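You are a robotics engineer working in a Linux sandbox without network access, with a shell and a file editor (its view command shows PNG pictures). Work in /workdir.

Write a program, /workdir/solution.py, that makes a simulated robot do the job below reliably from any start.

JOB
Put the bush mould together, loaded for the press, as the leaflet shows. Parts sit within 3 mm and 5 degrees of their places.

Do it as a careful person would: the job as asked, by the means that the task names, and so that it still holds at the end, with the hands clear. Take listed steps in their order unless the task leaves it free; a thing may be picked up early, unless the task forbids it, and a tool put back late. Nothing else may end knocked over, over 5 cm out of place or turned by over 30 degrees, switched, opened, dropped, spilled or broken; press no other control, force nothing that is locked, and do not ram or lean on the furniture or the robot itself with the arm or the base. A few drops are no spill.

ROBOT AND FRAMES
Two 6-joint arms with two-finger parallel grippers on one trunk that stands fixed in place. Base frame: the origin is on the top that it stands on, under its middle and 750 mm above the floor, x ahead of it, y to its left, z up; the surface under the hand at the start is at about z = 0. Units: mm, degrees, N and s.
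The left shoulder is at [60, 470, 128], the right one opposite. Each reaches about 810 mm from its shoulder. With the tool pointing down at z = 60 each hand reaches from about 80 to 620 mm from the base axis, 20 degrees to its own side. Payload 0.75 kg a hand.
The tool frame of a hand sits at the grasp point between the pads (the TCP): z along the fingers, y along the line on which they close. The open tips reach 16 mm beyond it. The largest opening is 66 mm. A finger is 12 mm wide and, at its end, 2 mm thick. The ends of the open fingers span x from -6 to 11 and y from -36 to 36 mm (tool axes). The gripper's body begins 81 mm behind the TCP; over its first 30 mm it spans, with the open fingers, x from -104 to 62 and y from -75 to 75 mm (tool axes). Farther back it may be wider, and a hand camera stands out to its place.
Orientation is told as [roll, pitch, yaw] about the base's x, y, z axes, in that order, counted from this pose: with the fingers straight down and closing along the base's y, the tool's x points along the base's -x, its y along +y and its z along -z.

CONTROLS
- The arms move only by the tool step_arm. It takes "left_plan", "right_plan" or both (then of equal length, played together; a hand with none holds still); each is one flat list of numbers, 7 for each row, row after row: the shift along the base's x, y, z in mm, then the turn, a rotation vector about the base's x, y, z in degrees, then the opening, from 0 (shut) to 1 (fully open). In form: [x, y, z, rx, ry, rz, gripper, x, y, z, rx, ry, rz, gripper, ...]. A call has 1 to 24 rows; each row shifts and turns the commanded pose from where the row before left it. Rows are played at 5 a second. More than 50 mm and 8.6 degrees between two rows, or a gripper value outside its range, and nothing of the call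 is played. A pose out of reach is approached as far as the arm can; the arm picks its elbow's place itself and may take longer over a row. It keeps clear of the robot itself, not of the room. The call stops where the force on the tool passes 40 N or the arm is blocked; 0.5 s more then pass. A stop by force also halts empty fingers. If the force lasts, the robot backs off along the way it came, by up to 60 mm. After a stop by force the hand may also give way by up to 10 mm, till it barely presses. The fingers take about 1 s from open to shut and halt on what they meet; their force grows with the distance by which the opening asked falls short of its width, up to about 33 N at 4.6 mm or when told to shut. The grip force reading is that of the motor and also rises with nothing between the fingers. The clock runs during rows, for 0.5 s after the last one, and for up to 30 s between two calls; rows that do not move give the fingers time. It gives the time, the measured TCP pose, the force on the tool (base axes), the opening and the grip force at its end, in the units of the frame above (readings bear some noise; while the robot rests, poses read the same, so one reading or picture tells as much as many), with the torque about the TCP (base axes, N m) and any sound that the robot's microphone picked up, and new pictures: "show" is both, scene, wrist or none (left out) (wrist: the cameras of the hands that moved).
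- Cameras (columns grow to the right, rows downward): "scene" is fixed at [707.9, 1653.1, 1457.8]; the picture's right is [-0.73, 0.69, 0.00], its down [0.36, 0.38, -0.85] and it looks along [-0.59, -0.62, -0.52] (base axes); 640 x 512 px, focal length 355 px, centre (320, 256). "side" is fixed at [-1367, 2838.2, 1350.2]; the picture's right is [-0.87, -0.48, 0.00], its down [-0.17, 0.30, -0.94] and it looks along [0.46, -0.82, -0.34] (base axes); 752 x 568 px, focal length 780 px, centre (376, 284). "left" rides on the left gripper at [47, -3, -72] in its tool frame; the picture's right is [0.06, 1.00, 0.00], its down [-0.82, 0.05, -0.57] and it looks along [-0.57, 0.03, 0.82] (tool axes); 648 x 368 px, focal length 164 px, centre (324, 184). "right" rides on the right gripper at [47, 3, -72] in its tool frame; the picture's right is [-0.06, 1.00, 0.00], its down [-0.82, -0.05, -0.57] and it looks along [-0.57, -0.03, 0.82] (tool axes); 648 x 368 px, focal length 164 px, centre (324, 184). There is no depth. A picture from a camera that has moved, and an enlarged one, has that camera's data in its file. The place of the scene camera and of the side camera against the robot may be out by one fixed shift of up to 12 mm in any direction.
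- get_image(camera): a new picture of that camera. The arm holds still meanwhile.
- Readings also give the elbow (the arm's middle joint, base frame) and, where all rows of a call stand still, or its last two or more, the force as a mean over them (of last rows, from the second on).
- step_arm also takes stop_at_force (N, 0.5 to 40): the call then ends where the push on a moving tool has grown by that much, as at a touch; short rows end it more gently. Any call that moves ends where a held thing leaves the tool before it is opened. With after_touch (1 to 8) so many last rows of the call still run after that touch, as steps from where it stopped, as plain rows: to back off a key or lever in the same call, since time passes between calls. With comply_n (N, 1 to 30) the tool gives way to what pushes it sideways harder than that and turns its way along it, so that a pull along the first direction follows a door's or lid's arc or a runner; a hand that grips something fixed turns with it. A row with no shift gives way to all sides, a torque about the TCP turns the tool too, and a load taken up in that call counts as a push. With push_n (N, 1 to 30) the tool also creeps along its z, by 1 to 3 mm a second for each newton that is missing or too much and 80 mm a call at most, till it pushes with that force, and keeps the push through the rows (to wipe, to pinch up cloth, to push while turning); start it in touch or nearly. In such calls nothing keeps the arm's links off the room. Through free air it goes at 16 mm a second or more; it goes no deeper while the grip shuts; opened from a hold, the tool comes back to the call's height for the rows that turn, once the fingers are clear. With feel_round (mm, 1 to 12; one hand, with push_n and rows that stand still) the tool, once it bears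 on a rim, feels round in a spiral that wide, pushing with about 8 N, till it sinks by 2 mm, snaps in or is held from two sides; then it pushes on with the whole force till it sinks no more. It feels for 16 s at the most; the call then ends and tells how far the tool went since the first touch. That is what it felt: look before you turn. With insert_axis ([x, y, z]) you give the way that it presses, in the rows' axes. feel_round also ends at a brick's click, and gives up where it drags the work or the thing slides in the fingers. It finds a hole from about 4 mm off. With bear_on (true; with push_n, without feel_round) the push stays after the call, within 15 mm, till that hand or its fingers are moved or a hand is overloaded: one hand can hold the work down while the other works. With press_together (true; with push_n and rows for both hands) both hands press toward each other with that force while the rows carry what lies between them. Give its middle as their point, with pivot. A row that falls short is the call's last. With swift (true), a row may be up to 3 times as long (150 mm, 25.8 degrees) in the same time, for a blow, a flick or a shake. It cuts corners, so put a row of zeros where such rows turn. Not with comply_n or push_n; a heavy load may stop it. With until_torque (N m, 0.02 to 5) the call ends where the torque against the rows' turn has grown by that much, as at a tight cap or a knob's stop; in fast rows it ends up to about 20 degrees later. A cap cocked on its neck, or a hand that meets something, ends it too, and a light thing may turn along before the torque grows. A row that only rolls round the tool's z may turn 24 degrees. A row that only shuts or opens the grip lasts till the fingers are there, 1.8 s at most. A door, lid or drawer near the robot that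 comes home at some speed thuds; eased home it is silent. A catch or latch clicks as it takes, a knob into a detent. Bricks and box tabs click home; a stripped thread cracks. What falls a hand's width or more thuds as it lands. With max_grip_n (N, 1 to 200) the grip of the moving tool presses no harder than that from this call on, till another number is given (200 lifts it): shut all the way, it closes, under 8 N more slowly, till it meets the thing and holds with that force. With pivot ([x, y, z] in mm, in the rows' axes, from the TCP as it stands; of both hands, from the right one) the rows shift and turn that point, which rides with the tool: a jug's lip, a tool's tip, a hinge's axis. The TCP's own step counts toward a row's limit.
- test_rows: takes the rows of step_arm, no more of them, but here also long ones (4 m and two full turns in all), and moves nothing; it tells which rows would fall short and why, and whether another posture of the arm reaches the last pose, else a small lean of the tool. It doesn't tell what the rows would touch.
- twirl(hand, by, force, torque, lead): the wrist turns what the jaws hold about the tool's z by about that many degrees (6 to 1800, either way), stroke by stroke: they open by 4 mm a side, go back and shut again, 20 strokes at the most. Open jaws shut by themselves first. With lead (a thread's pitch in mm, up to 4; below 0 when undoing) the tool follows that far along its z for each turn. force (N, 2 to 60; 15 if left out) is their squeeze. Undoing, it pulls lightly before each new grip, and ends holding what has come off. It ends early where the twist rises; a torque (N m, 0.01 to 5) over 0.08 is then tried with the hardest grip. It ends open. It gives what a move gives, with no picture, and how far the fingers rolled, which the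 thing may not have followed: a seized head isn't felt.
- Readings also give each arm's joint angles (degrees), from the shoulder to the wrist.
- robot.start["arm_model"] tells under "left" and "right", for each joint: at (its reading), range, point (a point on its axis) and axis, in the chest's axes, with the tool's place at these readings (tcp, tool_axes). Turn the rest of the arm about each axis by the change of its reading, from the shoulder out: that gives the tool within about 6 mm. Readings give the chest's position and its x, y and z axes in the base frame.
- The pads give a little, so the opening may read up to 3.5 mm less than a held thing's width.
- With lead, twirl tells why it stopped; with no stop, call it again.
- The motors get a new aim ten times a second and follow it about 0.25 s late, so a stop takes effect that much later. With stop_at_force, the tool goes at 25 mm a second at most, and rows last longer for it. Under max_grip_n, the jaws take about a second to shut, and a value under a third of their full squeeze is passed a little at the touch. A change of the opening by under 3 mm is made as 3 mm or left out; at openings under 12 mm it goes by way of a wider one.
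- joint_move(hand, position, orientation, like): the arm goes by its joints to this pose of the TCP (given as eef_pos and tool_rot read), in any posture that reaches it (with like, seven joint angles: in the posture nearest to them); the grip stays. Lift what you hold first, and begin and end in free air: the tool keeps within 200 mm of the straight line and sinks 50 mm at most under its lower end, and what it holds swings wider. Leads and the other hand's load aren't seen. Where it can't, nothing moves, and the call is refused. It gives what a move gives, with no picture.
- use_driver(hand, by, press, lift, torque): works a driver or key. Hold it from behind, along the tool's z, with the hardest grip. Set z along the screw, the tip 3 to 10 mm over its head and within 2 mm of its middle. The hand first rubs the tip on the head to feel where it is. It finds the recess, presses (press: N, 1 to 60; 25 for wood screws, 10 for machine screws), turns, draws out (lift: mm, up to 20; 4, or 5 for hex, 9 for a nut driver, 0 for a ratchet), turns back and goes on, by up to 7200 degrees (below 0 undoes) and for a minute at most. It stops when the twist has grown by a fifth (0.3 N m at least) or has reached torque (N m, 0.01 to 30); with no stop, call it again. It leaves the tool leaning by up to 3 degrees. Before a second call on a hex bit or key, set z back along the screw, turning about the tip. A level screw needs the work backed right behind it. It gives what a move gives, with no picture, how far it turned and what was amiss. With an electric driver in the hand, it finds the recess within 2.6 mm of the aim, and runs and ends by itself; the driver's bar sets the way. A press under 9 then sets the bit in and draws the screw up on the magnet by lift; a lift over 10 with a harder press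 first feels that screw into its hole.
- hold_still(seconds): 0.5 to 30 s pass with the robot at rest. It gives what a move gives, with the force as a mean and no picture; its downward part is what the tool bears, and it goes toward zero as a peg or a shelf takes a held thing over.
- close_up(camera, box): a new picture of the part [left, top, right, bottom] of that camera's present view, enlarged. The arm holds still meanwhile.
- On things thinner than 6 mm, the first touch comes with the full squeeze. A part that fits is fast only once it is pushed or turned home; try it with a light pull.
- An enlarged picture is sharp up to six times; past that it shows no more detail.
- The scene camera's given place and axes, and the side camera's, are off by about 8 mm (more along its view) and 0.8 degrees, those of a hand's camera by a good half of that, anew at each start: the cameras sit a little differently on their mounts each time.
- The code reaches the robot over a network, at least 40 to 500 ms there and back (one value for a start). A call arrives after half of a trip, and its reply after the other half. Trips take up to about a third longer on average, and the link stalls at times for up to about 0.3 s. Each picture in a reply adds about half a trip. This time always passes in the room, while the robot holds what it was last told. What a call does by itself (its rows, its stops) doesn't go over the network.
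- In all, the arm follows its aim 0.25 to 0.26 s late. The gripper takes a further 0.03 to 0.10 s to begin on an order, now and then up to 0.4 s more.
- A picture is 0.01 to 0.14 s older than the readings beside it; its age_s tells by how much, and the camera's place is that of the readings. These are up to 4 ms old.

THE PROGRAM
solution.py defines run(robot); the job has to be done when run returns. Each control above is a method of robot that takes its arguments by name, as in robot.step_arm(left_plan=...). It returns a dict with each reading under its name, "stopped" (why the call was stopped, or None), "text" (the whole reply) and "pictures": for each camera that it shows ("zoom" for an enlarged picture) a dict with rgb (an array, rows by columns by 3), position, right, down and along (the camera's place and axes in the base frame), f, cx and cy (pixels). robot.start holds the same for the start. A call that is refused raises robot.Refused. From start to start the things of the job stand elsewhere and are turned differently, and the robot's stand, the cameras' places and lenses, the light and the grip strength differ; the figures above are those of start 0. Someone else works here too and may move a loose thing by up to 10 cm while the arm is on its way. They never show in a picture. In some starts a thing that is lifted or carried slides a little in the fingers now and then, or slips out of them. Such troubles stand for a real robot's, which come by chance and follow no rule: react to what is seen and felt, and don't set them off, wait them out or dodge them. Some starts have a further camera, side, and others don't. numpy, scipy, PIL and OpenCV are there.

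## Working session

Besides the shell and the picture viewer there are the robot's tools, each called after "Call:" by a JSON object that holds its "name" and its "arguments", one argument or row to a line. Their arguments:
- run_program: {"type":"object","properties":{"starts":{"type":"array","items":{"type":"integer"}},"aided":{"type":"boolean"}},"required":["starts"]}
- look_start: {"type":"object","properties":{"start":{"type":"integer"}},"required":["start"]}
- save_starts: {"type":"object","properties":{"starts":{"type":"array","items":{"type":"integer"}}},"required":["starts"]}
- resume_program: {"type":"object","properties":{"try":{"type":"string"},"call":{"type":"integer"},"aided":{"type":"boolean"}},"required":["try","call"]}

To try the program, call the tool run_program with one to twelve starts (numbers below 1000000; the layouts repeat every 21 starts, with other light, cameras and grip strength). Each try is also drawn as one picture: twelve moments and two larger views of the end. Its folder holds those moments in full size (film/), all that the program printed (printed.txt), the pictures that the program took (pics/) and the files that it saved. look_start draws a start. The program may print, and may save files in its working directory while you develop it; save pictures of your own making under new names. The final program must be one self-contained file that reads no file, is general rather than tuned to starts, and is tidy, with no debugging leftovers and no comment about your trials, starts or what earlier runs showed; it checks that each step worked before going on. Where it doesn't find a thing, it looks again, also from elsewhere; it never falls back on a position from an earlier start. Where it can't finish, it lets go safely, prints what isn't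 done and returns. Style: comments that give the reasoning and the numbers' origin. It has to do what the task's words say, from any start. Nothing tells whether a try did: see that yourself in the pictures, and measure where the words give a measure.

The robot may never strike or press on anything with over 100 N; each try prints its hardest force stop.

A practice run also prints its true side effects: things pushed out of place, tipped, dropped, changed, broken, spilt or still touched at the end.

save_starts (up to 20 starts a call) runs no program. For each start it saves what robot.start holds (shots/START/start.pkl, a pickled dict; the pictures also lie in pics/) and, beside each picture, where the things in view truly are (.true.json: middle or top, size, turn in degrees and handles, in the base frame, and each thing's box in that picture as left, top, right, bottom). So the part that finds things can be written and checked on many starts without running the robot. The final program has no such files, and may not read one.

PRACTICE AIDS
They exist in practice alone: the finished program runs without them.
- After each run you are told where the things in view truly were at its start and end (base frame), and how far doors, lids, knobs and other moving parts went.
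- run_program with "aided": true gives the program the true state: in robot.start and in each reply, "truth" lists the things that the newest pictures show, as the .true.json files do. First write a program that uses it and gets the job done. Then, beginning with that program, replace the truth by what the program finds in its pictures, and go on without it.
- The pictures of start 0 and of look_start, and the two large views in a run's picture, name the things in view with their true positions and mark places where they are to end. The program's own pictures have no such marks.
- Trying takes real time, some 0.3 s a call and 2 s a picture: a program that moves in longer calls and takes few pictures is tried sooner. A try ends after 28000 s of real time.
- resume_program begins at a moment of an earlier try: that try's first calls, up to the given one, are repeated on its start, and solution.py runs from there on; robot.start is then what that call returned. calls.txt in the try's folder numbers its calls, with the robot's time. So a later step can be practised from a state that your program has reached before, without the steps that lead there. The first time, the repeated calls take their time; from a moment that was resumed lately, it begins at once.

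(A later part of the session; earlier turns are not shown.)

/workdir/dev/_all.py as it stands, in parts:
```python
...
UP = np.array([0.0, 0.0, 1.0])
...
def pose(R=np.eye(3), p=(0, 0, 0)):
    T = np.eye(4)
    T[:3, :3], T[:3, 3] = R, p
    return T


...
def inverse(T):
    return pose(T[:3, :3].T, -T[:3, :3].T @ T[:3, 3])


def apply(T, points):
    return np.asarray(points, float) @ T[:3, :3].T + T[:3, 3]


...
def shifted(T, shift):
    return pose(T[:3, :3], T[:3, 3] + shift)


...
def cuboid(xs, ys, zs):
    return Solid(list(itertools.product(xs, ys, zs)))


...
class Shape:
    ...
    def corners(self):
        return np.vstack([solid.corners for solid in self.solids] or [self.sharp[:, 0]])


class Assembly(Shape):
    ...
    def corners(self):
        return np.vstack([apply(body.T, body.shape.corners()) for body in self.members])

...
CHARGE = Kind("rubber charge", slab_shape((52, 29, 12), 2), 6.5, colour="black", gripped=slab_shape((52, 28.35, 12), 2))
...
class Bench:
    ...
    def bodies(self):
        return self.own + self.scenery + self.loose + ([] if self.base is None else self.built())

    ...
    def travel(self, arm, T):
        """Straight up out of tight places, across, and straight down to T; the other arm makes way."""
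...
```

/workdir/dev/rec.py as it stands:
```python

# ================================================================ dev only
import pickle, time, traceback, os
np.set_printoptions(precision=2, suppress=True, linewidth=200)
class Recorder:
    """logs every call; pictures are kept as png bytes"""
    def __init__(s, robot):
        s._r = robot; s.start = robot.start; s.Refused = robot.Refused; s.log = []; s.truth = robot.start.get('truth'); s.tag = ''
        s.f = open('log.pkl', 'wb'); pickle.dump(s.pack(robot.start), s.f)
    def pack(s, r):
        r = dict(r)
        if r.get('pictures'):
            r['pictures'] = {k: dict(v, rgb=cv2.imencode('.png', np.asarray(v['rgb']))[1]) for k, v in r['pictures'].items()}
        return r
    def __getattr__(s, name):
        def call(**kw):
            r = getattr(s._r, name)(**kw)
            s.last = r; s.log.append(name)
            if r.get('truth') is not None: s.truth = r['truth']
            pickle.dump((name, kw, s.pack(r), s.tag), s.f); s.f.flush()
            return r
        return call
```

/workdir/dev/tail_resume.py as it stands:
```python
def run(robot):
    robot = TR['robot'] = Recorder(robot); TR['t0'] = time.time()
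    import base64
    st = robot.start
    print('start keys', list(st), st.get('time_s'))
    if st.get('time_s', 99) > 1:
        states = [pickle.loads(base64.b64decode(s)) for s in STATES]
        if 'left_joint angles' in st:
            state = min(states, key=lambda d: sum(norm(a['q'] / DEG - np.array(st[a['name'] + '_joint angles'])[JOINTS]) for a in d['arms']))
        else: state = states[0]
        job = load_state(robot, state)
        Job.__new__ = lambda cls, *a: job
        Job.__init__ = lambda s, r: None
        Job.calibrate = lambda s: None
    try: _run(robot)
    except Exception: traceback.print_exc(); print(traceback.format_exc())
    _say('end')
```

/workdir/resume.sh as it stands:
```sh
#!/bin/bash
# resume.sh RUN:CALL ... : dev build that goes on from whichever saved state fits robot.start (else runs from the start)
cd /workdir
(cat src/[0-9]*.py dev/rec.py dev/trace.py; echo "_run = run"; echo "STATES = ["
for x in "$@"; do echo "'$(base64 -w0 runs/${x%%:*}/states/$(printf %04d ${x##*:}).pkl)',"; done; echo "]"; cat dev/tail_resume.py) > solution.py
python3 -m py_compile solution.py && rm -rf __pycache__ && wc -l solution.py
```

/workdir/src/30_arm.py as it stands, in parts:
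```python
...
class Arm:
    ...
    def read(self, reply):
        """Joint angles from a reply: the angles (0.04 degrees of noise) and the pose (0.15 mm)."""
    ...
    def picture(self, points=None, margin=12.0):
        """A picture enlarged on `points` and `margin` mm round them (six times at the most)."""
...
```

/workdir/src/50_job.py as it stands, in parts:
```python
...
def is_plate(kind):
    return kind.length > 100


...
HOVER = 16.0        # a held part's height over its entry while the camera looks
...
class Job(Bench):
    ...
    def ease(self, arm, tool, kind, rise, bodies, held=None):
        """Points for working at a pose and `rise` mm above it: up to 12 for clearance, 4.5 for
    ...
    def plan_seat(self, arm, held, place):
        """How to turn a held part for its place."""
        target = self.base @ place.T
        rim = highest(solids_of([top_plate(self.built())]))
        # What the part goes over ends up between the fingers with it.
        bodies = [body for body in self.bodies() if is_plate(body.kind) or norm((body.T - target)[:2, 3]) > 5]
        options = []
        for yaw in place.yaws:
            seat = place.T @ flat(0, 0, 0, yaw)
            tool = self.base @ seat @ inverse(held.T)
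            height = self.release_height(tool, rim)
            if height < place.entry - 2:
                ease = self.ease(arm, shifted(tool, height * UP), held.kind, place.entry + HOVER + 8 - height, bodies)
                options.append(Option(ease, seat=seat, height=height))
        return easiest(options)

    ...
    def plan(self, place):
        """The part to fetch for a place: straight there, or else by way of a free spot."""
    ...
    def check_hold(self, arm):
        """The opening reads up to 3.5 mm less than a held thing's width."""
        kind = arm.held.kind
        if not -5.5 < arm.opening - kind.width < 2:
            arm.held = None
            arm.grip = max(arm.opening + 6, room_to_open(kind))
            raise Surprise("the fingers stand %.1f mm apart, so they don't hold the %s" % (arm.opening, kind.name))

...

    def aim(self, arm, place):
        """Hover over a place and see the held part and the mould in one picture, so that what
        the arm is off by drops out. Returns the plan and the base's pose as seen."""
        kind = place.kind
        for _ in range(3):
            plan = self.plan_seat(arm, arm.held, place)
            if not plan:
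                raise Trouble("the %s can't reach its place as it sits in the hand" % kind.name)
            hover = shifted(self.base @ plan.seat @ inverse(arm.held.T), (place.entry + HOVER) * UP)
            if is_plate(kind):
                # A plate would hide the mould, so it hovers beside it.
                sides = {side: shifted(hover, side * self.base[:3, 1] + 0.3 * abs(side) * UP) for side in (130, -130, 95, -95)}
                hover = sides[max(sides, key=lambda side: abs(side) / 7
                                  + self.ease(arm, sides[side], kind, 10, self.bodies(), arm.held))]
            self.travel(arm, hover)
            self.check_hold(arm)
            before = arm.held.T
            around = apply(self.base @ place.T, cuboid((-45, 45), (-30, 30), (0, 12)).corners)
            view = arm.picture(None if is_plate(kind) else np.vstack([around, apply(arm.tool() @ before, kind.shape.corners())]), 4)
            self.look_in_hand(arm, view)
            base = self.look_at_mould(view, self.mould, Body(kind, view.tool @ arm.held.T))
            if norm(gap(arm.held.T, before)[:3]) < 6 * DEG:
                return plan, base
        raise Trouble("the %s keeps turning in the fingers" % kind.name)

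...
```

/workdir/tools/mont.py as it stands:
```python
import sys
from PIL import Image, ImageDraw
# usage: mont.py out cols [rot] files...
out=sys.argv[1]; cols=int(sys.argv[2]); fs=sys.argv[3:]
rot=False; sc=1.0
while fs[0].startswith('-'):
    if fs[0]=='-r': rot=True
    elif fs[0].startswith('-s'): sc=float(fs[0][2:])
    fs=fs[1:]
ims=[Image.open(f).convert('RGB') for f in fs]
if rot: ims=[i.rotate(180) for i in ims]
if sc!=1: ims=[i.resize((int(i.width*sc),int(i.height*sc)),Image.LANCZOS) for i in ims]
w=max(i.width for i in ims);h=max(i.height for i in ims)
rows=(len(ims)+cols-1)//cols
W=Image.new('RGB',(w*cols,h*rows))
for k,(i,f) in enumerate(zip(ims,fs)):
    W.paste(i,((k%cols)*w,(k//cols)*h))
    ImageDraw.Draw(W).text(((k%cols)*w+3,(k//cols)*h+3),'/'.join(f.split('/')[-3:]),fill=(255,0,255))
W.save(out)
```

Call:
{"name": "resume_program", "arguments": {
  "try": "015_start0",
  "call": 460,
  "aided": true
}}

```text
start 0: the program ran to its end; ended at 1001 s after 91 calls; force stops 0; side effects: none; picture: runs/017_start0/film.png
truly, at the start (base frame, mm): mould base middle [268.0, -50.0, 12.0], turned -80.0 degrees; guide pin middle [410.0, 88.0, 50.0], turned -94.0 degrees; guide pin middle [396.0, -119.0, 50.0], turned -94.0 degrees; core pin middle [470.0, -133.0, 20.0], turned -92.0 degrees; inner tube middle [340.0, 299.0, 12.0], turned -71.0 degrees; outer shell middle [485.0, 271.0, 12.0], turned -179.0 degrees; inner tube middle [297.0, 267.0, 12.0], turned -11.0 degrees; outer shell middle [276.0, 205.0, 12.0], turned 104.0 degrees; core pin middle [139.0, -224.0, 20.0], turned 111.0 degrees; inner tube middle [245.0, 309.0, 12.0], turned 106.0 degrees; outer shell middle [151.0, 333.0, 12.0], turned 77.0 degrees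; cavity plate middle [136.0, -80.0, 12.0], turned -77.0 degrees; pot plate middle [337.0, -285.0, 10.0], turned -90.0 degrees; rubber charge middle [354.0, 251.0, 6.0], turned 177.0 degrees; rubber charge middle [366.0, 162.0, 6.0], turned -98.0 degrees; plunger plate middle [439.0, -367.0, 11.0], turned 101.0 degrees
truly, at the end (base frame, mm): mould base middle [268.0, -50.0, 12.0], turned -80.0 degrees; guide pin middle [252.0, 34.0, 51.0], turned -113.0 degrees; guide pin middle [283.0, -135.0, 51.0], turned -91.0 degrees; core pin middle [276.0, -96.0, 27.0], turned 138.0 degrees; inner tube middle [259.0, -3.0, 36.0], turned -93.0 degrees; outer shell middle [276.0, -97.0, 36.0], turned 144.0 degrees; inner tube middle [268.0, -49.0, 36.0], turned -48.0 degrees; outer shell middle [268.0, -50.0, 36.0], turned -41.0 degrees; inner tube middle [276.0, -97.0, 36.0], turned 70.0 degrees; cavity plate middle [268.0, -51.0, 36.0], turned -80.0 degrees; pot plate middle [267.0, -51.0, 58.0], turned -80.0 degrees; rubber charge middle [272.0, -78.0, 58.0], turned 101.0 degrees; rubber charge middle [263.0, -23.0, 58.0], turned -80.0 degrees; plunger plate middle [268.0, -51.0, 75.0], turned 101.0 degrees; set button middle [235.0, 357.0, 6.0], turned -40.0 degrees; set button middle [235.0, 421.0, 6.0], turned -65.0 degrees
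-0.5  0.6 -0.4] mm F [ 0.3 -1.4  1.8] 
[  50   72s]   picked: opening 27.4 off [ 0.1  0.  -0. ] deg [-0.6 -0.  -1.3] mm
[  53   79s]   in hand [ 0.  -0.1  0.1] deg [-0.4  0.2  0.5] mm
[  53   80s]   aim: base [ 0.3 -0.9  0.2] deg [ 0.6 -2.9 -1. ] mm #6 merits 0.68/83 0.62/164 0.68/92 [ 67.  38.  56.   1.  86. -14.]
[  55   83s]     step off 0.46 z 87.5 [-0.   0.3  0.1] deg [-0.  -0.4 -0.9] mm F [ 0.7 -1.7  1.6] 
[  56   84s]     step off 1.55 z 84.6 [ 0.2 -0.2  0.1] deg [ 1.2  0.7 -0.9] mm F [ 0.  -1.9  1.5] 
[  57   86s]     step off 1.41 z 83.6 [ 0.5  0.1 -0.2] deg [-0.5  1.1 -1.8] mm F [-0.7  0.4  1. ] 
[  58   87s]     step off 0.50 z 83.4 [ 0.5 -0.5 -0.2] deg [ 0.1  0.2 -2.1] mm F [ 0.  -0.3  2.4] 
[  62  102s]   SITS rubber charge [0. 0. 0.] deg [-0.3  0.3  0. ] mm home 0.82 raised 0.82
[  62  102s]        #7 merits 0.79/578 0.77/290 0.82/96
[  62  102s] PLAN plunger plate 0.0 right from [ 433. -370.] ease 21.0/21.1 lean 0 
[  66  110s]   look [ 0.3 -0.  -0.4] deg [ 0.6  3.4 -0.2] mm #8 merits 0.75/173
[  68  112s]     step off 1.36 z 43.0 [0.1 0.  0.1] deg [-1.2  0.5 -0.6] mm F [-0.9 -0.8  1.2] 
[  69  113s]     step off 0.51 z 41.7 [-0.1 -0.1  0.1] deg [-0.5  0.1  1. ] mm F [-0.2 -0.3  1.2] 
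[  71  115s]     step off 1.25 z 20.9 [ 0.5  0.3 -0.2] deg [ 0.9 -1.1 -1.1] mm F [-0.7 -0.6  1.7] 
[  72  116s]   picked: opening 55.7 off [ 0.3  0.6 -0.2] deg [-1.3 -0.  -1.3] mm
[  75  124s]   in hand [0.1 0.1 0. ] deg [ 0.6 -0.  -1.2] mm
[  75  124s]   aim: base [0.1 0.  0.4] deg [-0.1 -0.7 -1.3] mm #9 merits 0.78/155 0.75/518 [ 81.  11.  90.  -4.  76. -19.]
[  78  130s]     step off 1.17 z 107.0 [-0.2  0.   0.1] deg [-1.   0.2 -0.1] mm F [-0.1  1.  -1.1] 
[  79  132s]     step off 0.56 z 104.8 [-0.1 -0.5  0. ] deg [-0.1  0.6  0.7] mm F [ 0.8  1.3 -1.3] 
[  80  135s]     step off 0.99 z 99.3 [-0.2 -0.5 -0.1] deg [-1.1 -0.1  0.1] mm F [ 0.5  0.2 -1.8] (0,)
[  81  139s]     step off 0.78 z 95.4 [-0.  -0.6 -0.1] deg [-0.7  0.5 -1.3] mm F [ 0.8  2.5 -2.3] (np.int64(0),)
[  81  139s]   enter: True
[  82  144s]     slide z 85.4 [ 0.   0.1 -0.1] deg [-0.3  0.6 -0. ] mm F [-0.7  1.2 -0.9] (0,)
[  83  151s]     slide z 83.9 [ 0.   0.2 -0.1] deg [-0.1  0.6  0.8] mm F [-0.6  0.4  1.5] (0,)
[  83  151s]   lower: True [ 0.   0.2 -0.1] deg [-0.4  0.8  0.8] mm F [-0.6  0.4  1.5]
[  88  167s]   SITS plunger plate [-0.6 -0.   0.4] deg [ 0.1  0.2 -0. ] mm home 0.85 raised 0.84
[  88  167s]        #10 merits 0.61/495 0.85/245
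The mould is together and loaded.
[  91  172s] end
```

View /workdir/runs/017_start0/film.png

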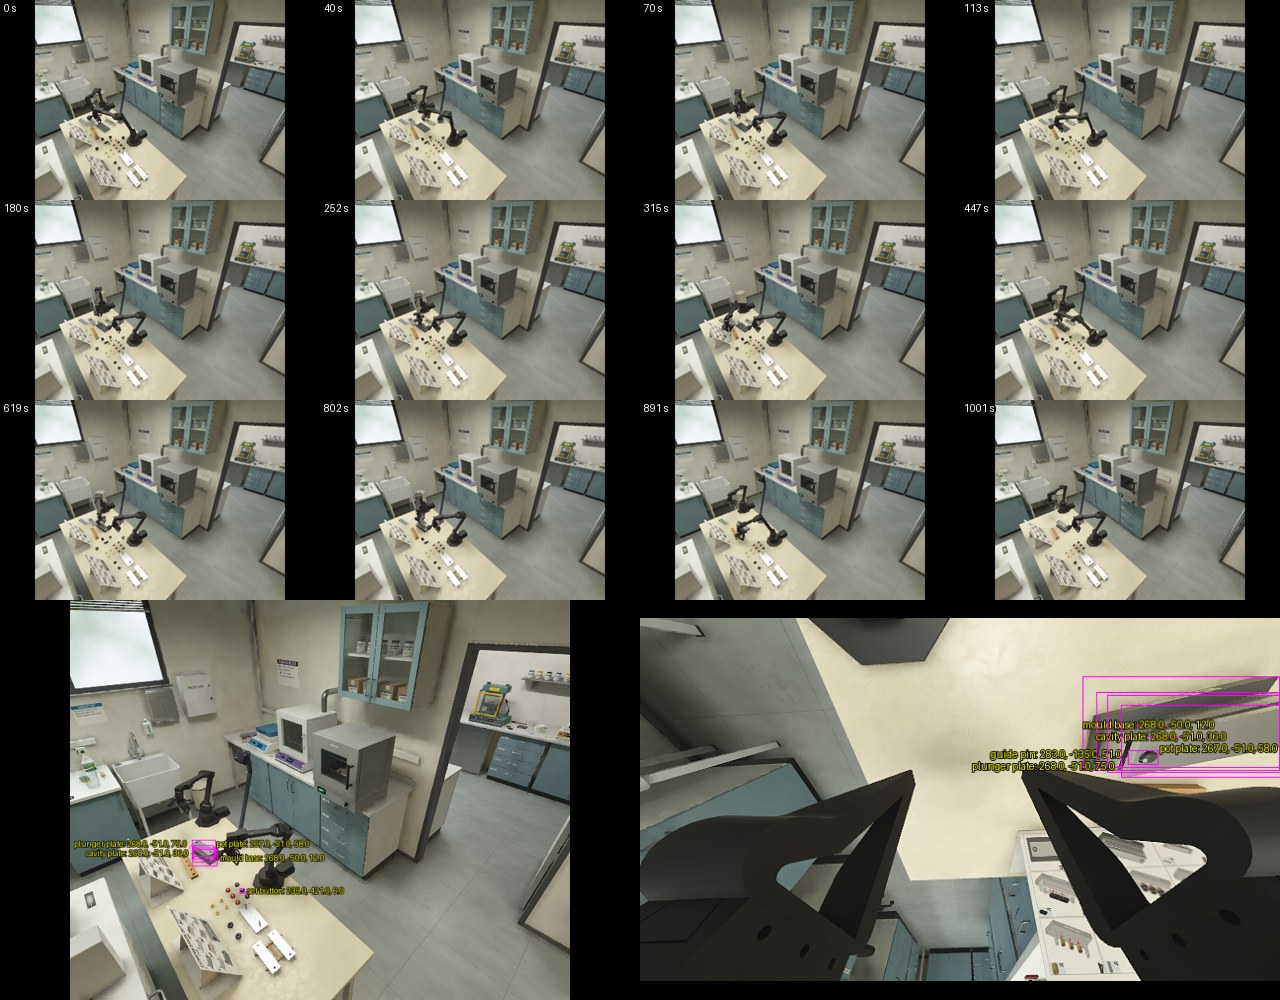

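```bash
cd /workdir && cut -c1-200 runs/017_start0/printed.txt | head -40; python3 tools/mont.py /tmp/v.png 2 runs/017_start0/ann/*aim* runs/017_start0/ann/*verify*
```

```text
start keys ['stopped', 'text', 'time_s', 'left_eef_pos', 'left_tool_rot', 'left_contact_force', 'left_wrist_torque', 'left_opening', 'left_grasp_force', 'left_joint angles', 'left_elbow', 'right_eef_p
[   0    0s] PLAN rubber charge 28.5 left from [354. 251.] ease 19.5/19.1 lean 10 
[   3    5s]   look [ 0.   0.1 -0.3] deg [ 0.6 -0.7 -0.4] mm #0 merits 0.83/106
[   5    8s]     step off 1.53 z 34.6 [ 0.   0.3 -0.2] deg [-1.4 -0.3 -0.7] mm F [ 0.3 -0.4  2.5] 
[   6    8s]     step off 1.11 z 30.9 [ 0.2  0.1 -0.1] deg [-0.6 -1.  -1.4] mm F [-0.2  0.6  1.3] 
[   8   10s]     step off 1.23 z 23.2 [-0.3 -0.1  0.2] deg [ 1.1 -0.4  1.6] mm F [ 0.6 -0.4  2.7] 
[   9   11s]     step off 0.44 z 21.9 [-0.2 -0.1 -0.3] deg [0.4 0.1 0.3] mm F [-0.3  0.3  2.1] 
[  10   12s]   picked: opening 27.4 off [-0.  -0.2 -0.2] deg [-0.7 -0.  -1.2] mm
[  13   19s]   in hand [ 0.  -0.2  0.5] deg [-0.   0.2 -0.2] mm
[  13   19s]   aim: base [-0.1 -0.6  0.2] deg [ 0.4 -2.2 -1. ] mm #1 merits 0.71/83 0.71/148 0.73/88 [ 67.  45.  44.   4.  83. -14.]
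[  15   22s]     step off 0.89 z 86.6 [0.4 0.1 0. ] deg [-0.3  0.7 -2.4] mm F [-2.1  2.5  0.6] 
[  16   23s]     step off 0.45 z 86.0 [ 0.3  0.  -0.3] deg [-0.2  0.2  0. ] mm F [-0.6  3.8 -0.2] 
[  21   34s]   SITS rubber charge [-0.   0.   0.2] deg [-1.4  0.2  0.3] mm home 0.80 raised 0.82
[  21   34s]        #2 merits 0.73/503 0.77/316 0.80/98
[  21   34s] PLAN rubber charge -28.5 left from [366. 161.] ease 20.7/20.4 lean 0 
[  24   40s]   look [ 0. -0. -0.] deg [-0.3 -1.4 -0.5] mm #3 merits 0.82/103
[  26   42s]     step off 1.22 z 31.8 [ 0.3  0.2 -0. ] deg [-0.9 -0.8 -2. ] mm F [-1.5  0.9  1.1] 
[  27   43s]     step off 1.60 z 31.3 [-0.2  0.1  0.2] deg [ 1.5 -0.5  0.5] mm F [ 1.4 -1.3  1.8] 
[  28   44s]     step off 0.76 z 30.9 [-0.3  0.6  0.1] deg [-0.4 -0.5  0. ] mm F [ 0.9 -0.5  1.7] 
[  30   45s]     step off 0.91 z 22.7 [-0.1 -0.3  0.1] deg [-0.2  0.9  2.5] mm F [ 1.1 -0.2  2.5] 
[  31   46s]     step off 1.31 z 18.9 [ 0.  -0.1 -0.2] deg [-1.3  0.3 -1.3] mm F [-0.1  0.4  3.1] 
[  32   47s]     step off 0.62 z 18.5 [-0.2 -0.4  0.1] deg [-0.5 -0.4 -1.7] mm F [-1.1  0.4  2.9] 
[  33   48s]   picked: opening 27.4 off [0.7 0.3 0.1] deg [ 0.9 -0.  -2.4] mm
[  33   48s]   ! aim the rubber charge can't reach its place as it sits in the hand 
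[  33   48s]   ! fill the rubber charge can't reach its place as it sits in the hand 
Trying again: the rubber charge can't reach its place as it sits in the hand.
[  36   55s]   in hand [ 0.  -0.1  0.2] deg [-0.1  0.2  0.2] mm
[  38   58s]     step off 0.43 z 24.6 [ 0.2 -0.1  0.2] deg [-0.1  0.4  0.3] mm F [-0.8  0.6  2.5] 
[  39   59s]     step off 0.31 z 20.6 [ 0.4  0.1 -0.2] deg [-0.1  0.2 -0.7] mm F [-0.6 -0.1  2.1] 
[  40   60s]     step off 0.66 z 17.9 [ 0.  -0.3  0.1] deg [ 0.5 -0.4  1.2] mm F [-0.1  0.7  5.8] 
[  42   63s]   stood #4 merits 0.74/92
[  42   63s] PLAN rubber charge -28.5 left from [355. 150.] ease 20.8/20.4 lean 0 
[  44   66s]   look [-0.   0.   0.2] deg [-0.4 -0.1  0.1] mm #5 merits 0.83/104
[  46   68s]     step off 0.68 z 34.1 [0.1 0.  0.2] deg [ 0.6 -0.4 -0. ] mm F [ 0.9 -0.8  2.3] 
[  47   69s]     step off 1.00 z 30.7 [ 0.1  0.  -0.1] deg [-0.7 -0.7 -0.4] mm F [ 0.1 -0.2  2.7] 
[  49   70s]     step off 0.86 z 20.1 [ 0.1  0.  -0.1] deg [-0.5  0.6 -0.4] mm F [ 0.3 -1.4  1.8] 
[  50   72s]   picked: opening 27.4 off [ 0.1  0.  -0. ] deg [-0.6 -0.  -1.3] mm
[  53   79s]   in hand [ 0.  -0.1  0.1] deg [-0.4  0.2  0.5] mm
[  53   80s]   aim: base [ 0.3 -0.9  0.2] deg [ 0.6 -2.9 -1. ] mm #6 merits 0.68/83 0.62/164 0.68/92 [ 67.  38.  56.   1.  86. -14.]
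[  55   83s]     step off 0.46 z 87.5 [-0.   0.3  0.1] deg [-0.  -0.4 -0.9] mm F [ 0.7 -1.7  1.6] 
```

View /tmp/v.png

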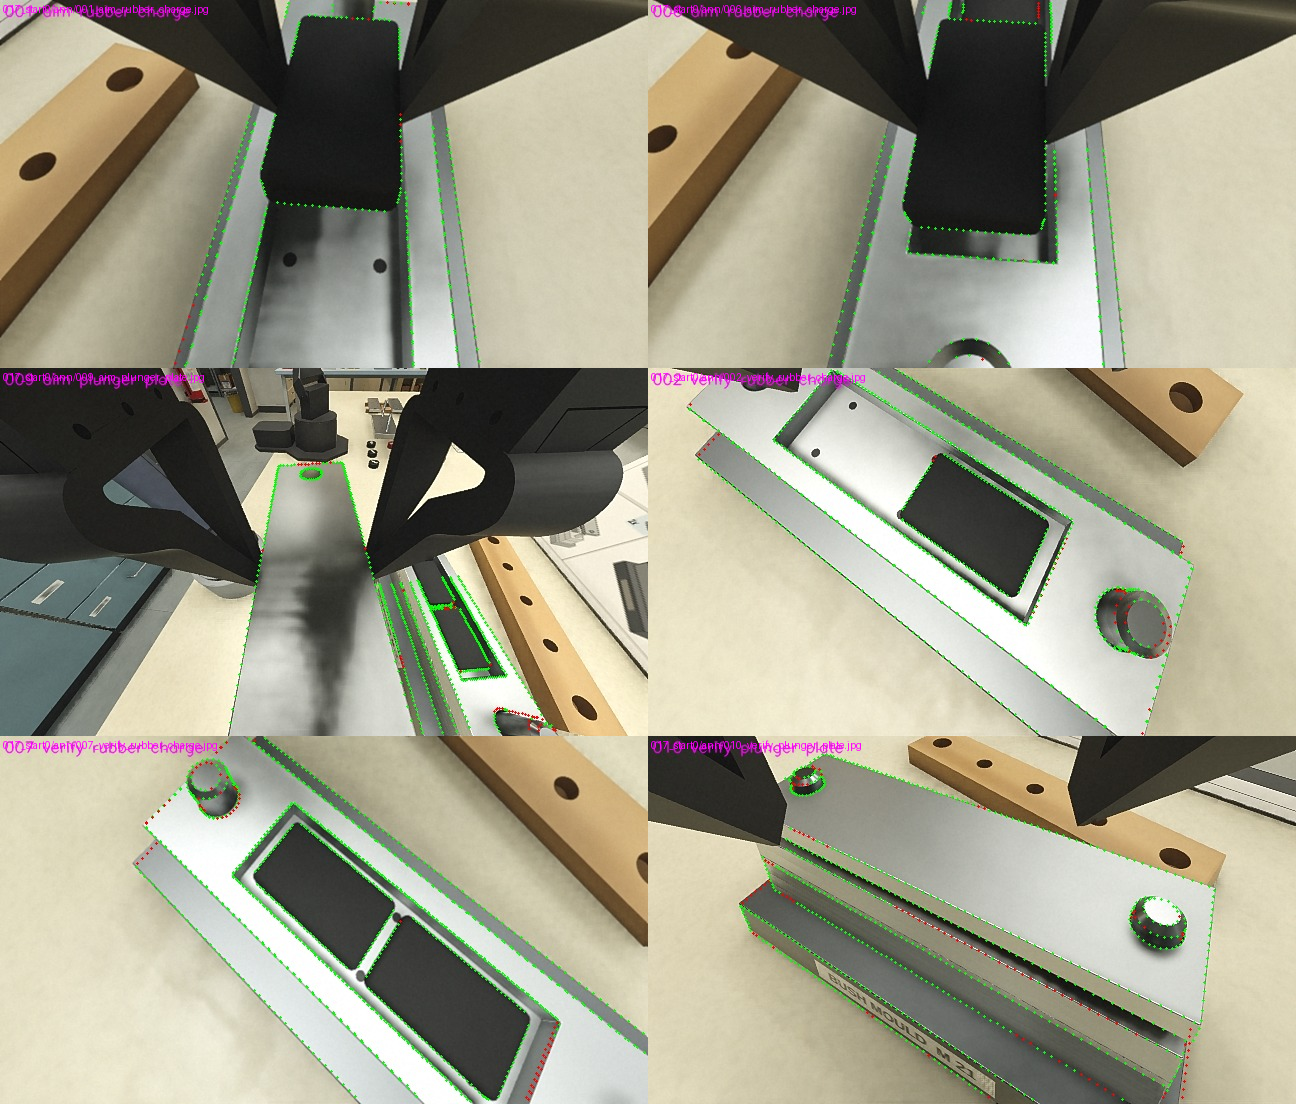

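```bash
cd /workdir && cat > tools/sub.py <<'EOF'
def sub(p,pairs):
    p='/workdir/'+p;s=open(p).read()
    for a,b in pairs:
        assert s.count(a)==1,(p,a,s.count(a))
        s=s.replace(a,b)
    open(p,'w').write(s)
EOF
cd tools && python3 - <<'EOF'
from sub import sub
sub('src/50_job.py',[
("if height < place.entry - 2:","if height < place.entry - 2 or held.kind is CHARGE:"),
('''            hover = shifted(self.base @ plan.seat @ inverse(arm.held.T), (place.entry + HOVER) * UP)
            if is_plate(kind):
                # A plate would hide the mould, so it hovers beside it.
                sides = {side: shifted(hover, side * self.base[:3, 1] + 0.3 * abs(side) * UP) for side in (130, -130, 95, -95)}
                hover = sides[max(sides, key=lambda side: abs(side) / 7
                                  + self.ease(arm, sides[side], kind, 10, self.bodies(), arm.held))]
            self.travel(arm, hover)
            self.check_hold(arm)
            before = arm.held.T
            around = apply(self.base @ place.T, cuboid((-45, 45), (-30, 30), (0, 12)).corners)
            view = arm.picture(None if is_plate(kind) else np.vstack([around, apply(arm.tool() @ before, kind.shape.corners())]), 4)
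''','''            self.travel(arm, self.hover(arm, place, plan))
            self.check_hold(arm)
            before, part = arm.held.T, arm.tool() @ arm.held.T
            below = pose(self.base[:3, :3], part[:3, 3] - (place.entry + HOVER) * UP)
            points = np.vstack([apply(below, cuboid((-45, 45), (-30, 30), (0, 12)).corners), apply(part, kind.shape.corners())])
            view = arm.picture(None if is_plate(kind) else points, 4)
'''),
('''    def aim(self, arm, place):''','''    def hover(self, arm, place, plan):
        """A pose near a place from which the camera sees both the held part and the mould."""
        kind, (along, across) = place.kind, self.base[:3, :2].T
        tool = shifted(self.base @ plan.seat @ inverse(arm.held.T), (place.entry + HOVER) * UP)
        if kind is CHARGE:
            # Only an end of the pot tells where it lies lengthwise: the one on the camera's side.
            return shifted(tool, (22 * np.sign(tool[:3, 0] @ along) - place.T[0, 3]) * along)
        if is_plate(kind):
            # A plate would hide the mould, so it hovers beside it, rather far than near.
            sides = [(abs(side), shifted(tool, side * across + 0.3 * abs(side) * UP)) for side in (130, -130, 95, -95)]
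            return max(sides, key=lambda side: side[0] / 7 + self.ease(arm, side[1], kind, 10, self.bodies(), arm.held))[1]
        return tool

    def aim(self, arm, place):'''),
])
EOF
cd .. && ./resume.sh 015_start5:213
```

```text
1870 solution.py
```

Call:
{"name": "resume_program", "arguments": {
  "try": "015_start5",
  "call": 213,
  "aided": true
}}

```text
start 5: the program ran to its end; ended at 1270 s after 423 calls; force stops 0; side effects: none; picture: runs/018_start5/film.png
truly, at the start (base frame, mm): mould base middle [253.0, 15.0, 12.0], turned -80.0 degrees; guide pin middle [401.0, 129.0, 50.0], turned -98.0 degrees; guide pin middle [374.0, -78.0, 50.0], turned -98.0 degrees; core pin middle [138.0, 38.0, 20.0], turned -85.0 degrees; inner tube middle [247.0, 179.0, 12.0], turned -112.0 degrees; outer shell middle [92.0, 253.0, 12.0], turned -21.0 degrees; core pin middle [316.0, 209.0, 20.0], turned 167.0 degrees; inner tube middle [294.0, 354.0, 12.0], turned 122.0 degrees; outer shell middle [402.0, 247.0, 12.0], turned -98.0 degrees; core pin middle [513.0, -276.0, 20.0], turned -139.0 degrees; inner tube middle [272.0, 223.0, 12.0], turned -98.0 degrees; outer shell middle [259.0, 285.0, 12.0], turned 79.0 degrees; cavity plate middle [98.0, -190.0, 12.0], turned -107.0 degrees; pot plate middle [239.0, -270.0, 10.0], turned -70.0 degrees; rubber charge middle [37.0, 320.0, 6.0], turned 173.0 degrees; rubber charge middle [90.0, 163.0, 6.0], turned 103.0 degrees
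truly, at the end (base frame, mm): mould base middle [253.0, 15.0, 12.0], turned -80.0 degrees; guide pin middle [239.0, 99.0, 51.0], turned -133.0 degrees; guide pin middle [267.0, -70.0, 51.0], turned -74.0 degrees; inner tube middle [245.0, 62.0, 36.0], turned -130.0 degrees; outer shell middle [261.0, -32.0, 36.0], turned -23.0 degrees; core pin middle [261.0, -31.0, 27.0], turned 115.0 degrees; inner tube middle [261.0, -31.0, 36.0], turned 57.0 degrees; outer shell middle [245.0, 61.0, 36.0], turned -132.0 degrees; core pin middle [253.0, 15.0, 27.0], turned -73.0 degrees; inner tube middle [253.0, 15.0, 36.0], turned -118.0 degrees; outer shell middle [253.0, 15.0, 36.0], turned 58.0 degrees; cavity plate middle [253.0, 15.0, 36.0], turned -80.0 degrees; pot plate middle [253.0, 14.0, 58.0], turned -80.0 degrees; rubber charge middle [37.0, 320.0, 6.0], turned 173.0 degrees; rubber charge middle [257.0, -14.0, 58.0], turned 100.0 degrees; plunger plate middle [372.0, -248.0, 11.0], turned -98.0 degrees
 hand back 
[ 353  751s]   ! fill something holds the left hand back 
Trying again: something holds the left hand back.
[ 355  756s]   ! travel something holds the left hand back 
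[ 355  756s]   ! fill something holds the left hand back 
Trying again: something holds the left hand back.
[ 380  799s] stock: missing [] [257.1  15.5] [('pin block', [390, 27, 11]), ('leaflet', [470, 26, 2]), ('leaflet', [447, 729, 0]), ('plunger plate', [376, -248, 11]), ('rubber charge', [40, 322, 6])]
[ 380  799s] PLAN rubber charge -28.5 left from [ 40. 322.] ease 19.0/21.1 lean 0 
[ 383  812s]   ! travel something holds the left hand back 
[ 383  812s]   ! pick something holds the left hand back 
[ 383  812s]   ! fill something holds the left hand back 
Trying again: something holds the left hand back.
[ 384  815s]   ! travel something holds the left hand back 
[ 384  815s]   ! fill something holds the left hand back 
Trying again: something holds the left hand back.
[ 385  818s]     travel off [1.3 0.5 0.5] deg [  7.6 -13.1  -6.3] mm
[ 388  820s]   ! travel something holds the left hand back 
[ 388  820s]   ! fill something holds the left hand back 
Trying again: something holds the left hand back.
[ 389  822s]     travel off [-0.7  1.1 -4.6] deg [-14.1  -2.3   5.1] mm
[ 392  825s]     travel off [ 2.  -0.1  4.4] deg [ 2.   7.7 -5.2] mm
[ 395  827s]     travel off [-0.5 -1.1  1.3] deg [ 4.3 -2.2  8.5] mm
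[ 413  859s] stock: missing [] [257.2  15.3] [('pin block', [391, 27, 11]), ('leaflet', [470, 26, 2]), ('leaflet', [447, 729, 0]), ('plunger plate', [376, -247, 11]), ('rubber charge', [40, 321, 6])]
[ 413  859s] PLAN rubber charge -28.5 left from [ 40. 321.] ease 19.2/21.1 lean 0 
[ 417  876s]   ! travel something holds the left hand back 
[ 417  876s]   ! pick something holds the left hand back 
[ 417  876s]   ! fill something holds the left hand back 
Trying again: something holds the left hand back.
[ 419  882s]   ! travel something holds the left hand back 
[ 419  882s]   ! fill something holds the left hand back 
Trying again: something holds the left hand back.
[ 420  885s]   ! travel something holds the left hand back 
[ 420  885s]   ! fill something holds the left hand back 
Stopping, as something holds the left hand back. Not in the mould: rubber charge, plunger plate.
[ 421  887s]   ! travel something holds the left hand back 
Trying again: something holds the left hand back.
[ 422  888s]     travel off [-0.  -0.6  1.1] deg [-5.8  0.5  4.2] mm
[ 423  889s] end
```

```bash
cd /workdir && cat > tools/brief.sh <<'EOF'
#!/bin/bash
# brief.sh RUN : the trace without single steps
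grep -v -E '^\[[^]]*\]     (step|slide)|^\[[^]]*\]        #|! fill|start keys' /workdir/runs/$1/printed.txt | cut -c1-${2:-150}
EOF
chmod +x tools/brief.sh; sed -n 1,50p runs/018_start5/printed.txt | cut -c1-170; tools/brief.sh 018_start5 | grep -E "PLAN|SITS|!|aim|off \[.*mm$|lower: F|enter: F|stopped" | grep -v picked | sed -n 4,60p
```

```text
start keys ['stopped', 'text', 'time_s', 'left_eef_pos', 'left_tool_rot', 'left_contact_force', 'left_wrist_torque', 'left_opening', 'left_grasp_force', 'left_joint angle
[   0    4s] PLAN core pin -47.0 right from [175.  53.] ease 15.2/9.6 lean 0 RELAY
[   3   11s]   look [ 0.  -0.1  0.5] deg [-1.2  2.1  0.8] mm #0 merits 0.64/140
[   5   14s]     step off 0.66 z 34.5 [ 0.2 -0.2  0. ] deg [-0.4  0.5  0.4] mm F [0.9 1.6 2.2] 
[   6   15s]     step off 0.77 z 30.0 [-0.1 -0.1 -0.2] deg [-0.5 -0.5 -1.1] mm F [-1.2 -3.8  1.4] 
[   8   17s]     step off 1.20 z 16.7 [-0.3 -0.1 -0.1] deg [ 1.1 -0.4 -0.3] mm F [-0.2 -2.8  1.6] 
[   9   17s]     step off 1.05 z 16.4 [-0.2 -0.  -0.1] deg [ 1.  -0.1 -0.5] mm F [ 0.8 -1.   1.3] 
[  10   19s]   picked: opening 10.7 off [  1.    0.2 179.9] deg [ 0.2  0.  -0.6] mm
[  13   27s]   in hand [ 0.  -0.   0.2] deg [-0.1  0.   0.1] mm
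[  15   30s]     step off 0.43 z 23.2 [-0.   0.1 -0. ] deg [0.4 0.2 0.7] mm F [-0.4  0.6  1.7] 
[  16   32s]     step off 0.79 z 19.9 [ 0.   0.1 -0.1] deg [0.5 0.6 0.4] mm F [0.5 1.1 1.7] 
[  17   33s]     step off 0.38 z 16.5 [0.  0.1 0.2] deg [ 0.4 -0.1  1.5] mm F [0.4 0.5 6.7] 
[  20   37s]   stood #1 merits 0.68/105
[  20   37s] PLAN core pin -47.0 right from [180. -50.] ease 15.6/19.5 lean 45 
[  23   44s]   look [-0. -0.  0.] deg [-2.5 -2.7 -0.4] mm #2 merits 0.71/155
[  25   46s]     step off 0.64 z 33.8 [0.2 0.  0. ] deg [-0.6 -0.  -1.5] mm F [-0.3 -3.1  1.5] 
[  26   47s]     step off 0.18 z 33.2 [ 0.1 -0.1  0.3] deg [0.1 0.1 0.9] mm F [ 0.1 -2.   2. ] 
[  28   48s]     step off 0.86 z 19.9 [0.2 0.1 0.2] deg [-0.7  0.5  1.4] mm F [-0.3  1.1  2.3] 
[  29   49s]     step off 0.47 z 18.5 [0.1 0.1 0.2] deg [-0.4  0.3  0.1] mm F [0.1 1.  2.1] 
[  30   50s]   picked: opening 10.7 off [ 0.1 -0.  -0. ] deg [-0.9 -0.  -0.5] mm
[  34   64s]   in hand [-0.1  1.6 -0.1] deg [ 0.4 -0.  -0.1] mm
[  34   64s]   aim: base [ 0.  -0.1 -0.1] deg [-1.3  0.2 -0.2] mm #3 merits 0.69/87 0.79/93 0.72/56 [ 83.  30.  87. -51.  52. -89.]
[  36   68s]     step off 0.56 z 70.7 [0.1 0.1 0.2] deg [-0.5 -0.1  0. ] mm F [-0.4  0.9  1.5] 
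[  37   69s]     step off 0.32 z 67.4 [-0.1 -0.   0.1] deg [-0.1 -0.3 -0.4] mm F [-0.5 -0.6  2.2] 
[  38   71s]     step off 0.28 z 64.0 [-0.  -0.1  0.1] deg [0.1 0.2 1.3] mm F [ 0.5 -0.4  2.2] (0,)
[  39   72s]     step off 0.42 z 63.8 [-0.1 -0.2  0.2] deg [0.2 0.3 2.3] mm F [-1.7 -2.7  4.6] (np.int64(0),)
[  40   74s]     step off 0.72 z 58.1 [-0.3 -0.1 -0.2] deg [-0.1 -0.5 -3.2] mm F [0.  2.7 2.2] (np.int64(4),)
[  40   74s]   enter: True
[  41   75s]     slide z 49.6 [ 0.  -0.2 -0.2] deg [0.1 0.1 0.9] mm F [0.  1.  1.6] (0,)
[  41   75s]   lower: True [ 0.  -0.2 -0.2] deg [ 0.1 -0.1  0.9] mm F [0.  1.  1.6]
[  47   84s]   SITS core pin [-0.1  0.1 -0. ] deg [-0.1 -0.2 -0.2] mm home 0.56 raised 0.57
[  47   84s]        #4 merits 0.75/326 0.70/163 0.56/101
[  47   85s] PLAN inner tube 47.0 left from [297. 355.] ease 20.1/19.1 lean 0 
[  50   91s]   look [0.  0.  0.1] deg [ 1.7 -0.4 -0.1] mm #5 merits 0.78/273
[  52   93s]     step off 1.10 z 44.9 [0.3 0.1 0.2] deg [-0.9 -0.6 -1. ] mm F [ 0.1 -0.2  1.2] 
[  53   94s]     step off 0.03 z 43.1 [ 0.3 -0.2  0.1] deg [-0.1 -0.1  0.2] mm F [ 0.9 -0.9  1.8] 
[  55   96s]     step off 1.76 z 25.7 [ 0.2 -0.4  0.4] deg [1.5 0.7 0.9] mm F [ 0.9 -0.3  1.7] 
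[  56   97s]     step off 0.44 z 24.3 [-0.2  0.1 -0.2] deg [-0.1  0.5 -0.5] mm F [ 0.7 -0.6  2.6] 
[  57   98s]   picked: opening 17.6 off [-0.2 -0.1 -0.3] deg [-0.4  0.  -0.6] mm
[  58  100s]   ! travel the left arm was stopped: stopped in row 7 (left hand): the held thing left the tool; the commanded pose is now the measured one 
[  58  100s]   ! aim the left arm was stopped: stopped in row 7 (left hand): the held thing left the tool; the commanded pose is now the measured one 
[  58  100s]   ! fill the left arm was stopped: stopped in row 7 (left hand): the held thing left the tool; the commanded pose is now the measured one 
Trying again: the left arm was stopped: stopped in row 7 (left hand): the held thing left the tool; the commanded pose is now the measured one.
[  58  100s]   ! fill the fingers stand 0.0 mm apart, so they don't hold the inner tube 
Trying again: the fingers stand 0.0 mm apart, so they don't hold the inner tube.
[  85  144s] stock: missing [] [257.   16.3] [('pin block', [390, 27, 11]), ('leaflet', [470, 25, 2]), ('leaflet', [446, 727, 0]), ('cavity plate', [102, -189, 12]), ('po
[  85  145s] PLAN inner tube 47.0 left from [296. 373.] ease 20.2/19.1 lean 0 
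[  88  161s]   look [-0.1  0.1  0.1] deg [ 1.4 -0.2  0.1] mm #6 merits 0.77/273
[  90  163s]     step off 0.13 z 45.9 [-0.1 -0.   0.1] deg [ 0.   0.2 -0. ] mm F [ 1.4 -0.5  3.1] 
[  91  164s]     step off 0.21 z 43.0 [-0.   0.2  0.1] deg [-0.1  0.1  0.1] mm F [0.8 0.2 2.6] 
[  47   84s]   SITS core pin [-0.1  0.1 -0. ] deg [-0.1 -0.2 -0.2] mm home 0.56 raised 0.57
[  47   85s] PLAN inner tube 47.0 left from [297. 355.] ease 20.1/19.1 lean 0 
[  58  100s]   ! travel the left arm was stopped: stopped in row 7 (left hand): the held thing left the tool; the commanded pose is now the measured o
[  58  100s]   ! aim the left arm was stopped: stopped in row 7 (left hand): the held thing left the tool; the commanded pose is now the measured one 
Trying again: the left arm was stopped: stopped in row 7 (left hand): the held thing left the tool; the commanded pose is now the measured one.
[  85  145s] PLAN inner tube 47.0 left from [296. 373.] ease 20.2/19.1 lean 0 
[  96  176s]     travel off [ 0.6 -0.  -0.1] deg [-0.4  0.8 -6.9] mm
[  97  177s]   aim: base [ 0.1 -0.1  0.2] deg [-0.8 -0.4 -0.5] mm #7 merits 0.60/231 0.74/153 0.70/65 [ 66.  41.  55.   5.  86. -18.]
[ 110  200s]   SITS inner tube [ 0.5 -0.1 -0. ] deg [ 0.7  0.4 -0.9] mm home 0.75 raised 0.80
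[ 110  201s] PLAN inner tube 0.0 left from [276. 224.] ease 21.2/21.2 lean 0 
[ 118  212s]   ! pick the fingers stand 0.0 mm apart, so they don't hold the inner tube 
[ 143  262s] PLAN inner tube 0.0 left from [202. 254.] ease 21.2/21.2 lean 0 
[ 156  300s]   aim: base [ 0.1  0.  -0. ] deg [-0.1 -0.1 -0.2] mm #11 merits 0.64/232 0.70/314 0.73/78 [65. 31. 72.  5. 78. -4.]
[ 173  330s]   SITS inner tube [ 0.2 -0.1  0. ] deg [ 0.1 -0.2 -0.5] mm home 0.79 raised 0.79
[ 173  330s] PLAN inner tube -47.0 left from [251. 180.] ease 20.6/20.1 lean 0 
[ 185  351s]   aim: base [ 0.1  0.  -0.1] deg [-0.2 -0.1  0. ] mm #14 merits 0.61/232 0.72/302 0.71/68 [ 64.  22.  87.   5.  72. -21.]
[ 199  379s]   SITS inner tube [0. 0. 0.] deg [-0.   0.1 -0.2] mm home 0.77 raised 0.80
[ 199  379s] PLAN cavity plate 0.0 right from [ 102. -189.] ease 20.8/20.3 lean 0 
[ 210  399s]   aim: base [ 0.1 -0.1  0.1] deg [-1.3  0.2  1.1] mm #17 merits 0.78/320 0.73/762 [ 81.  22.  71.   2.  88. -18.]
[ 231  451s]   SITS cavity plate [-0.7  0.   0.1] deg [ 0.4 -0.2 -0.4] mm home 0.73 raised 0.74
[ 231  452s] PLAN outer shell 47.0 left from [ 95. 253.] ease 20.6/20.1 lean 0 
[ 243  476s]     travel off [ 0.9  0.2 -0.2] deg [ 0.2  1.8 -9.6] mm
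[ 244  477s]   aim: base [ 0.2 -0.2  0. ] deg [-0.5 -0.7 -1.3] mm #20 merits 0.52/328 0.64/334 0.71/96 [ 66.  42.  54.   5.  87. -18.]
[ 256  507s]   SITS outer shell [ 0.   0.2 -0. ] deg [-0.2  0.1 -0. ] mm home 0.56 raised 0.58
[ 256  508s] PLAN outer shell 0.0 left from [262. 286.] ease 21.2/21.2 lean 0 
[ 267  527s]   aim: base [-0.2 -0.  -0. ] deg [-0.2 -1.2 -0.7] mm #23 merits 0.52/327 0.60/598 0.72/118 [65. 31. 72.  5. 79. -4.]
[ 280  563s]   SITS outer shell [-0.1  0.2 -0. ] deg [-0.1 -0.  -0. ] mm home 0.57 raised 0.53
[ 280  564s] PLAN outer shell -47.0 left from [406. 248.] ease 21.1/21.1 lean 0 
[ 291  583s]   aim: base [ 0.1 -0.   0. ] deg [-0.3 -0.3 -0.9] mm #26 merits 0.51/322 0.68/314 0.71/98 [ 64.  21.  87.   5.  73. -21.]
[ 302  616s]   SITS outer shell [-0.2  0.   0. ] deg [ 0.3 -0.3 -0.1] mm home 0.61 raised 0.62
[ 302  616s] PLAN pot plate 0.0 right from [ 243. -269.] ease 20.7/20.4 lean 0 
[ 313  636s]   aim: base [ 0.1 -0.2  0.2] deg [-1.  -0.1  1. ] mm #29 merits 0.83/329 0.64/1320 [ 81.  21.  71.   2.  88. -18.]
[ 331  694s]   SITS pot plate [-0.9 -0.4 -0.2] deg [ 0.2 -0.2 -0.1] mm home 0.83 raised 0.84
[ 331  695s] PLAN rubber charge 28.5 left from [ 93. 163.] ease 21.1/20.9 lean 0 
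[ 344  718s]   aim: base [ 0.2 -0.6  0. ] deg [ 0.4 -1.6 -1.3] mm #32 merits 0.69/93 0.77/151 0.78/101 [ 64.  26.  77.   6.  78. -20.]
[ 351  745s]   SITS rubber charge [0.  0.  0.2] deg [-0.3 -0.3  0. ] mm home 0.80 raised 0.81
[ 351  745s] PLAN rubber charge -28.5 left from [ 40. 322.] ease 19.0/21.1 lean 0 
[ 353  751s]   ! travel something holds the left hand back 
[ 353  751s]   ! pick something holds the left hand back 
[ 355  756s]   ! travel something holds the left hand back 
[ 380  799s] PLAN rubber charge -28.5 left from [ 40. 322.] ease 19.0/21.1 lean 0 
[ 383  812s]   ! travel something holds the left hand back 
[ 383  812s]   ! pick something holds the left hand back 
[ 384  815s]   ! travel something holds the left hand back 
[ 385  818s]     travel off [1.3 0.5 0.5] deg [  7.6 -13.1  -6.3] mm
[ 388  820s]   ! travel something holds the left hand back 
[ 389  822s]     travel off [-0.7  1.1 -4.6] deg [-14.1  -2.3   5.1] mm
[ 392  825s]     travel off [ 2.  -0.1  4.4] deg [ 2.   7.7 -5.2] mm
[ 395  827s]     travel off [-0.5 -1.1  1.3] deg [ 4.3 -2.2  8.5] mm
[ 413  859s] PLAN rubber charge -28.5 left from [ 40. 321.] ease 19.2/21.1 lean 0 
[ 417  876s]   ! travel something holds the left hand back 
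[ 417  876s]   ! pick something holds the left hand back 
[ 419  882s]   ! travel something holds the left hand back 
[ 420  885s]   ! travel something holds the left hand back 
[ 421  887s]   ! travel something holds the left hand back 
[ 422  888s]     travel off [-0.  -0.6  1.1] deg [-5.8  0.5  4.2] mm
```

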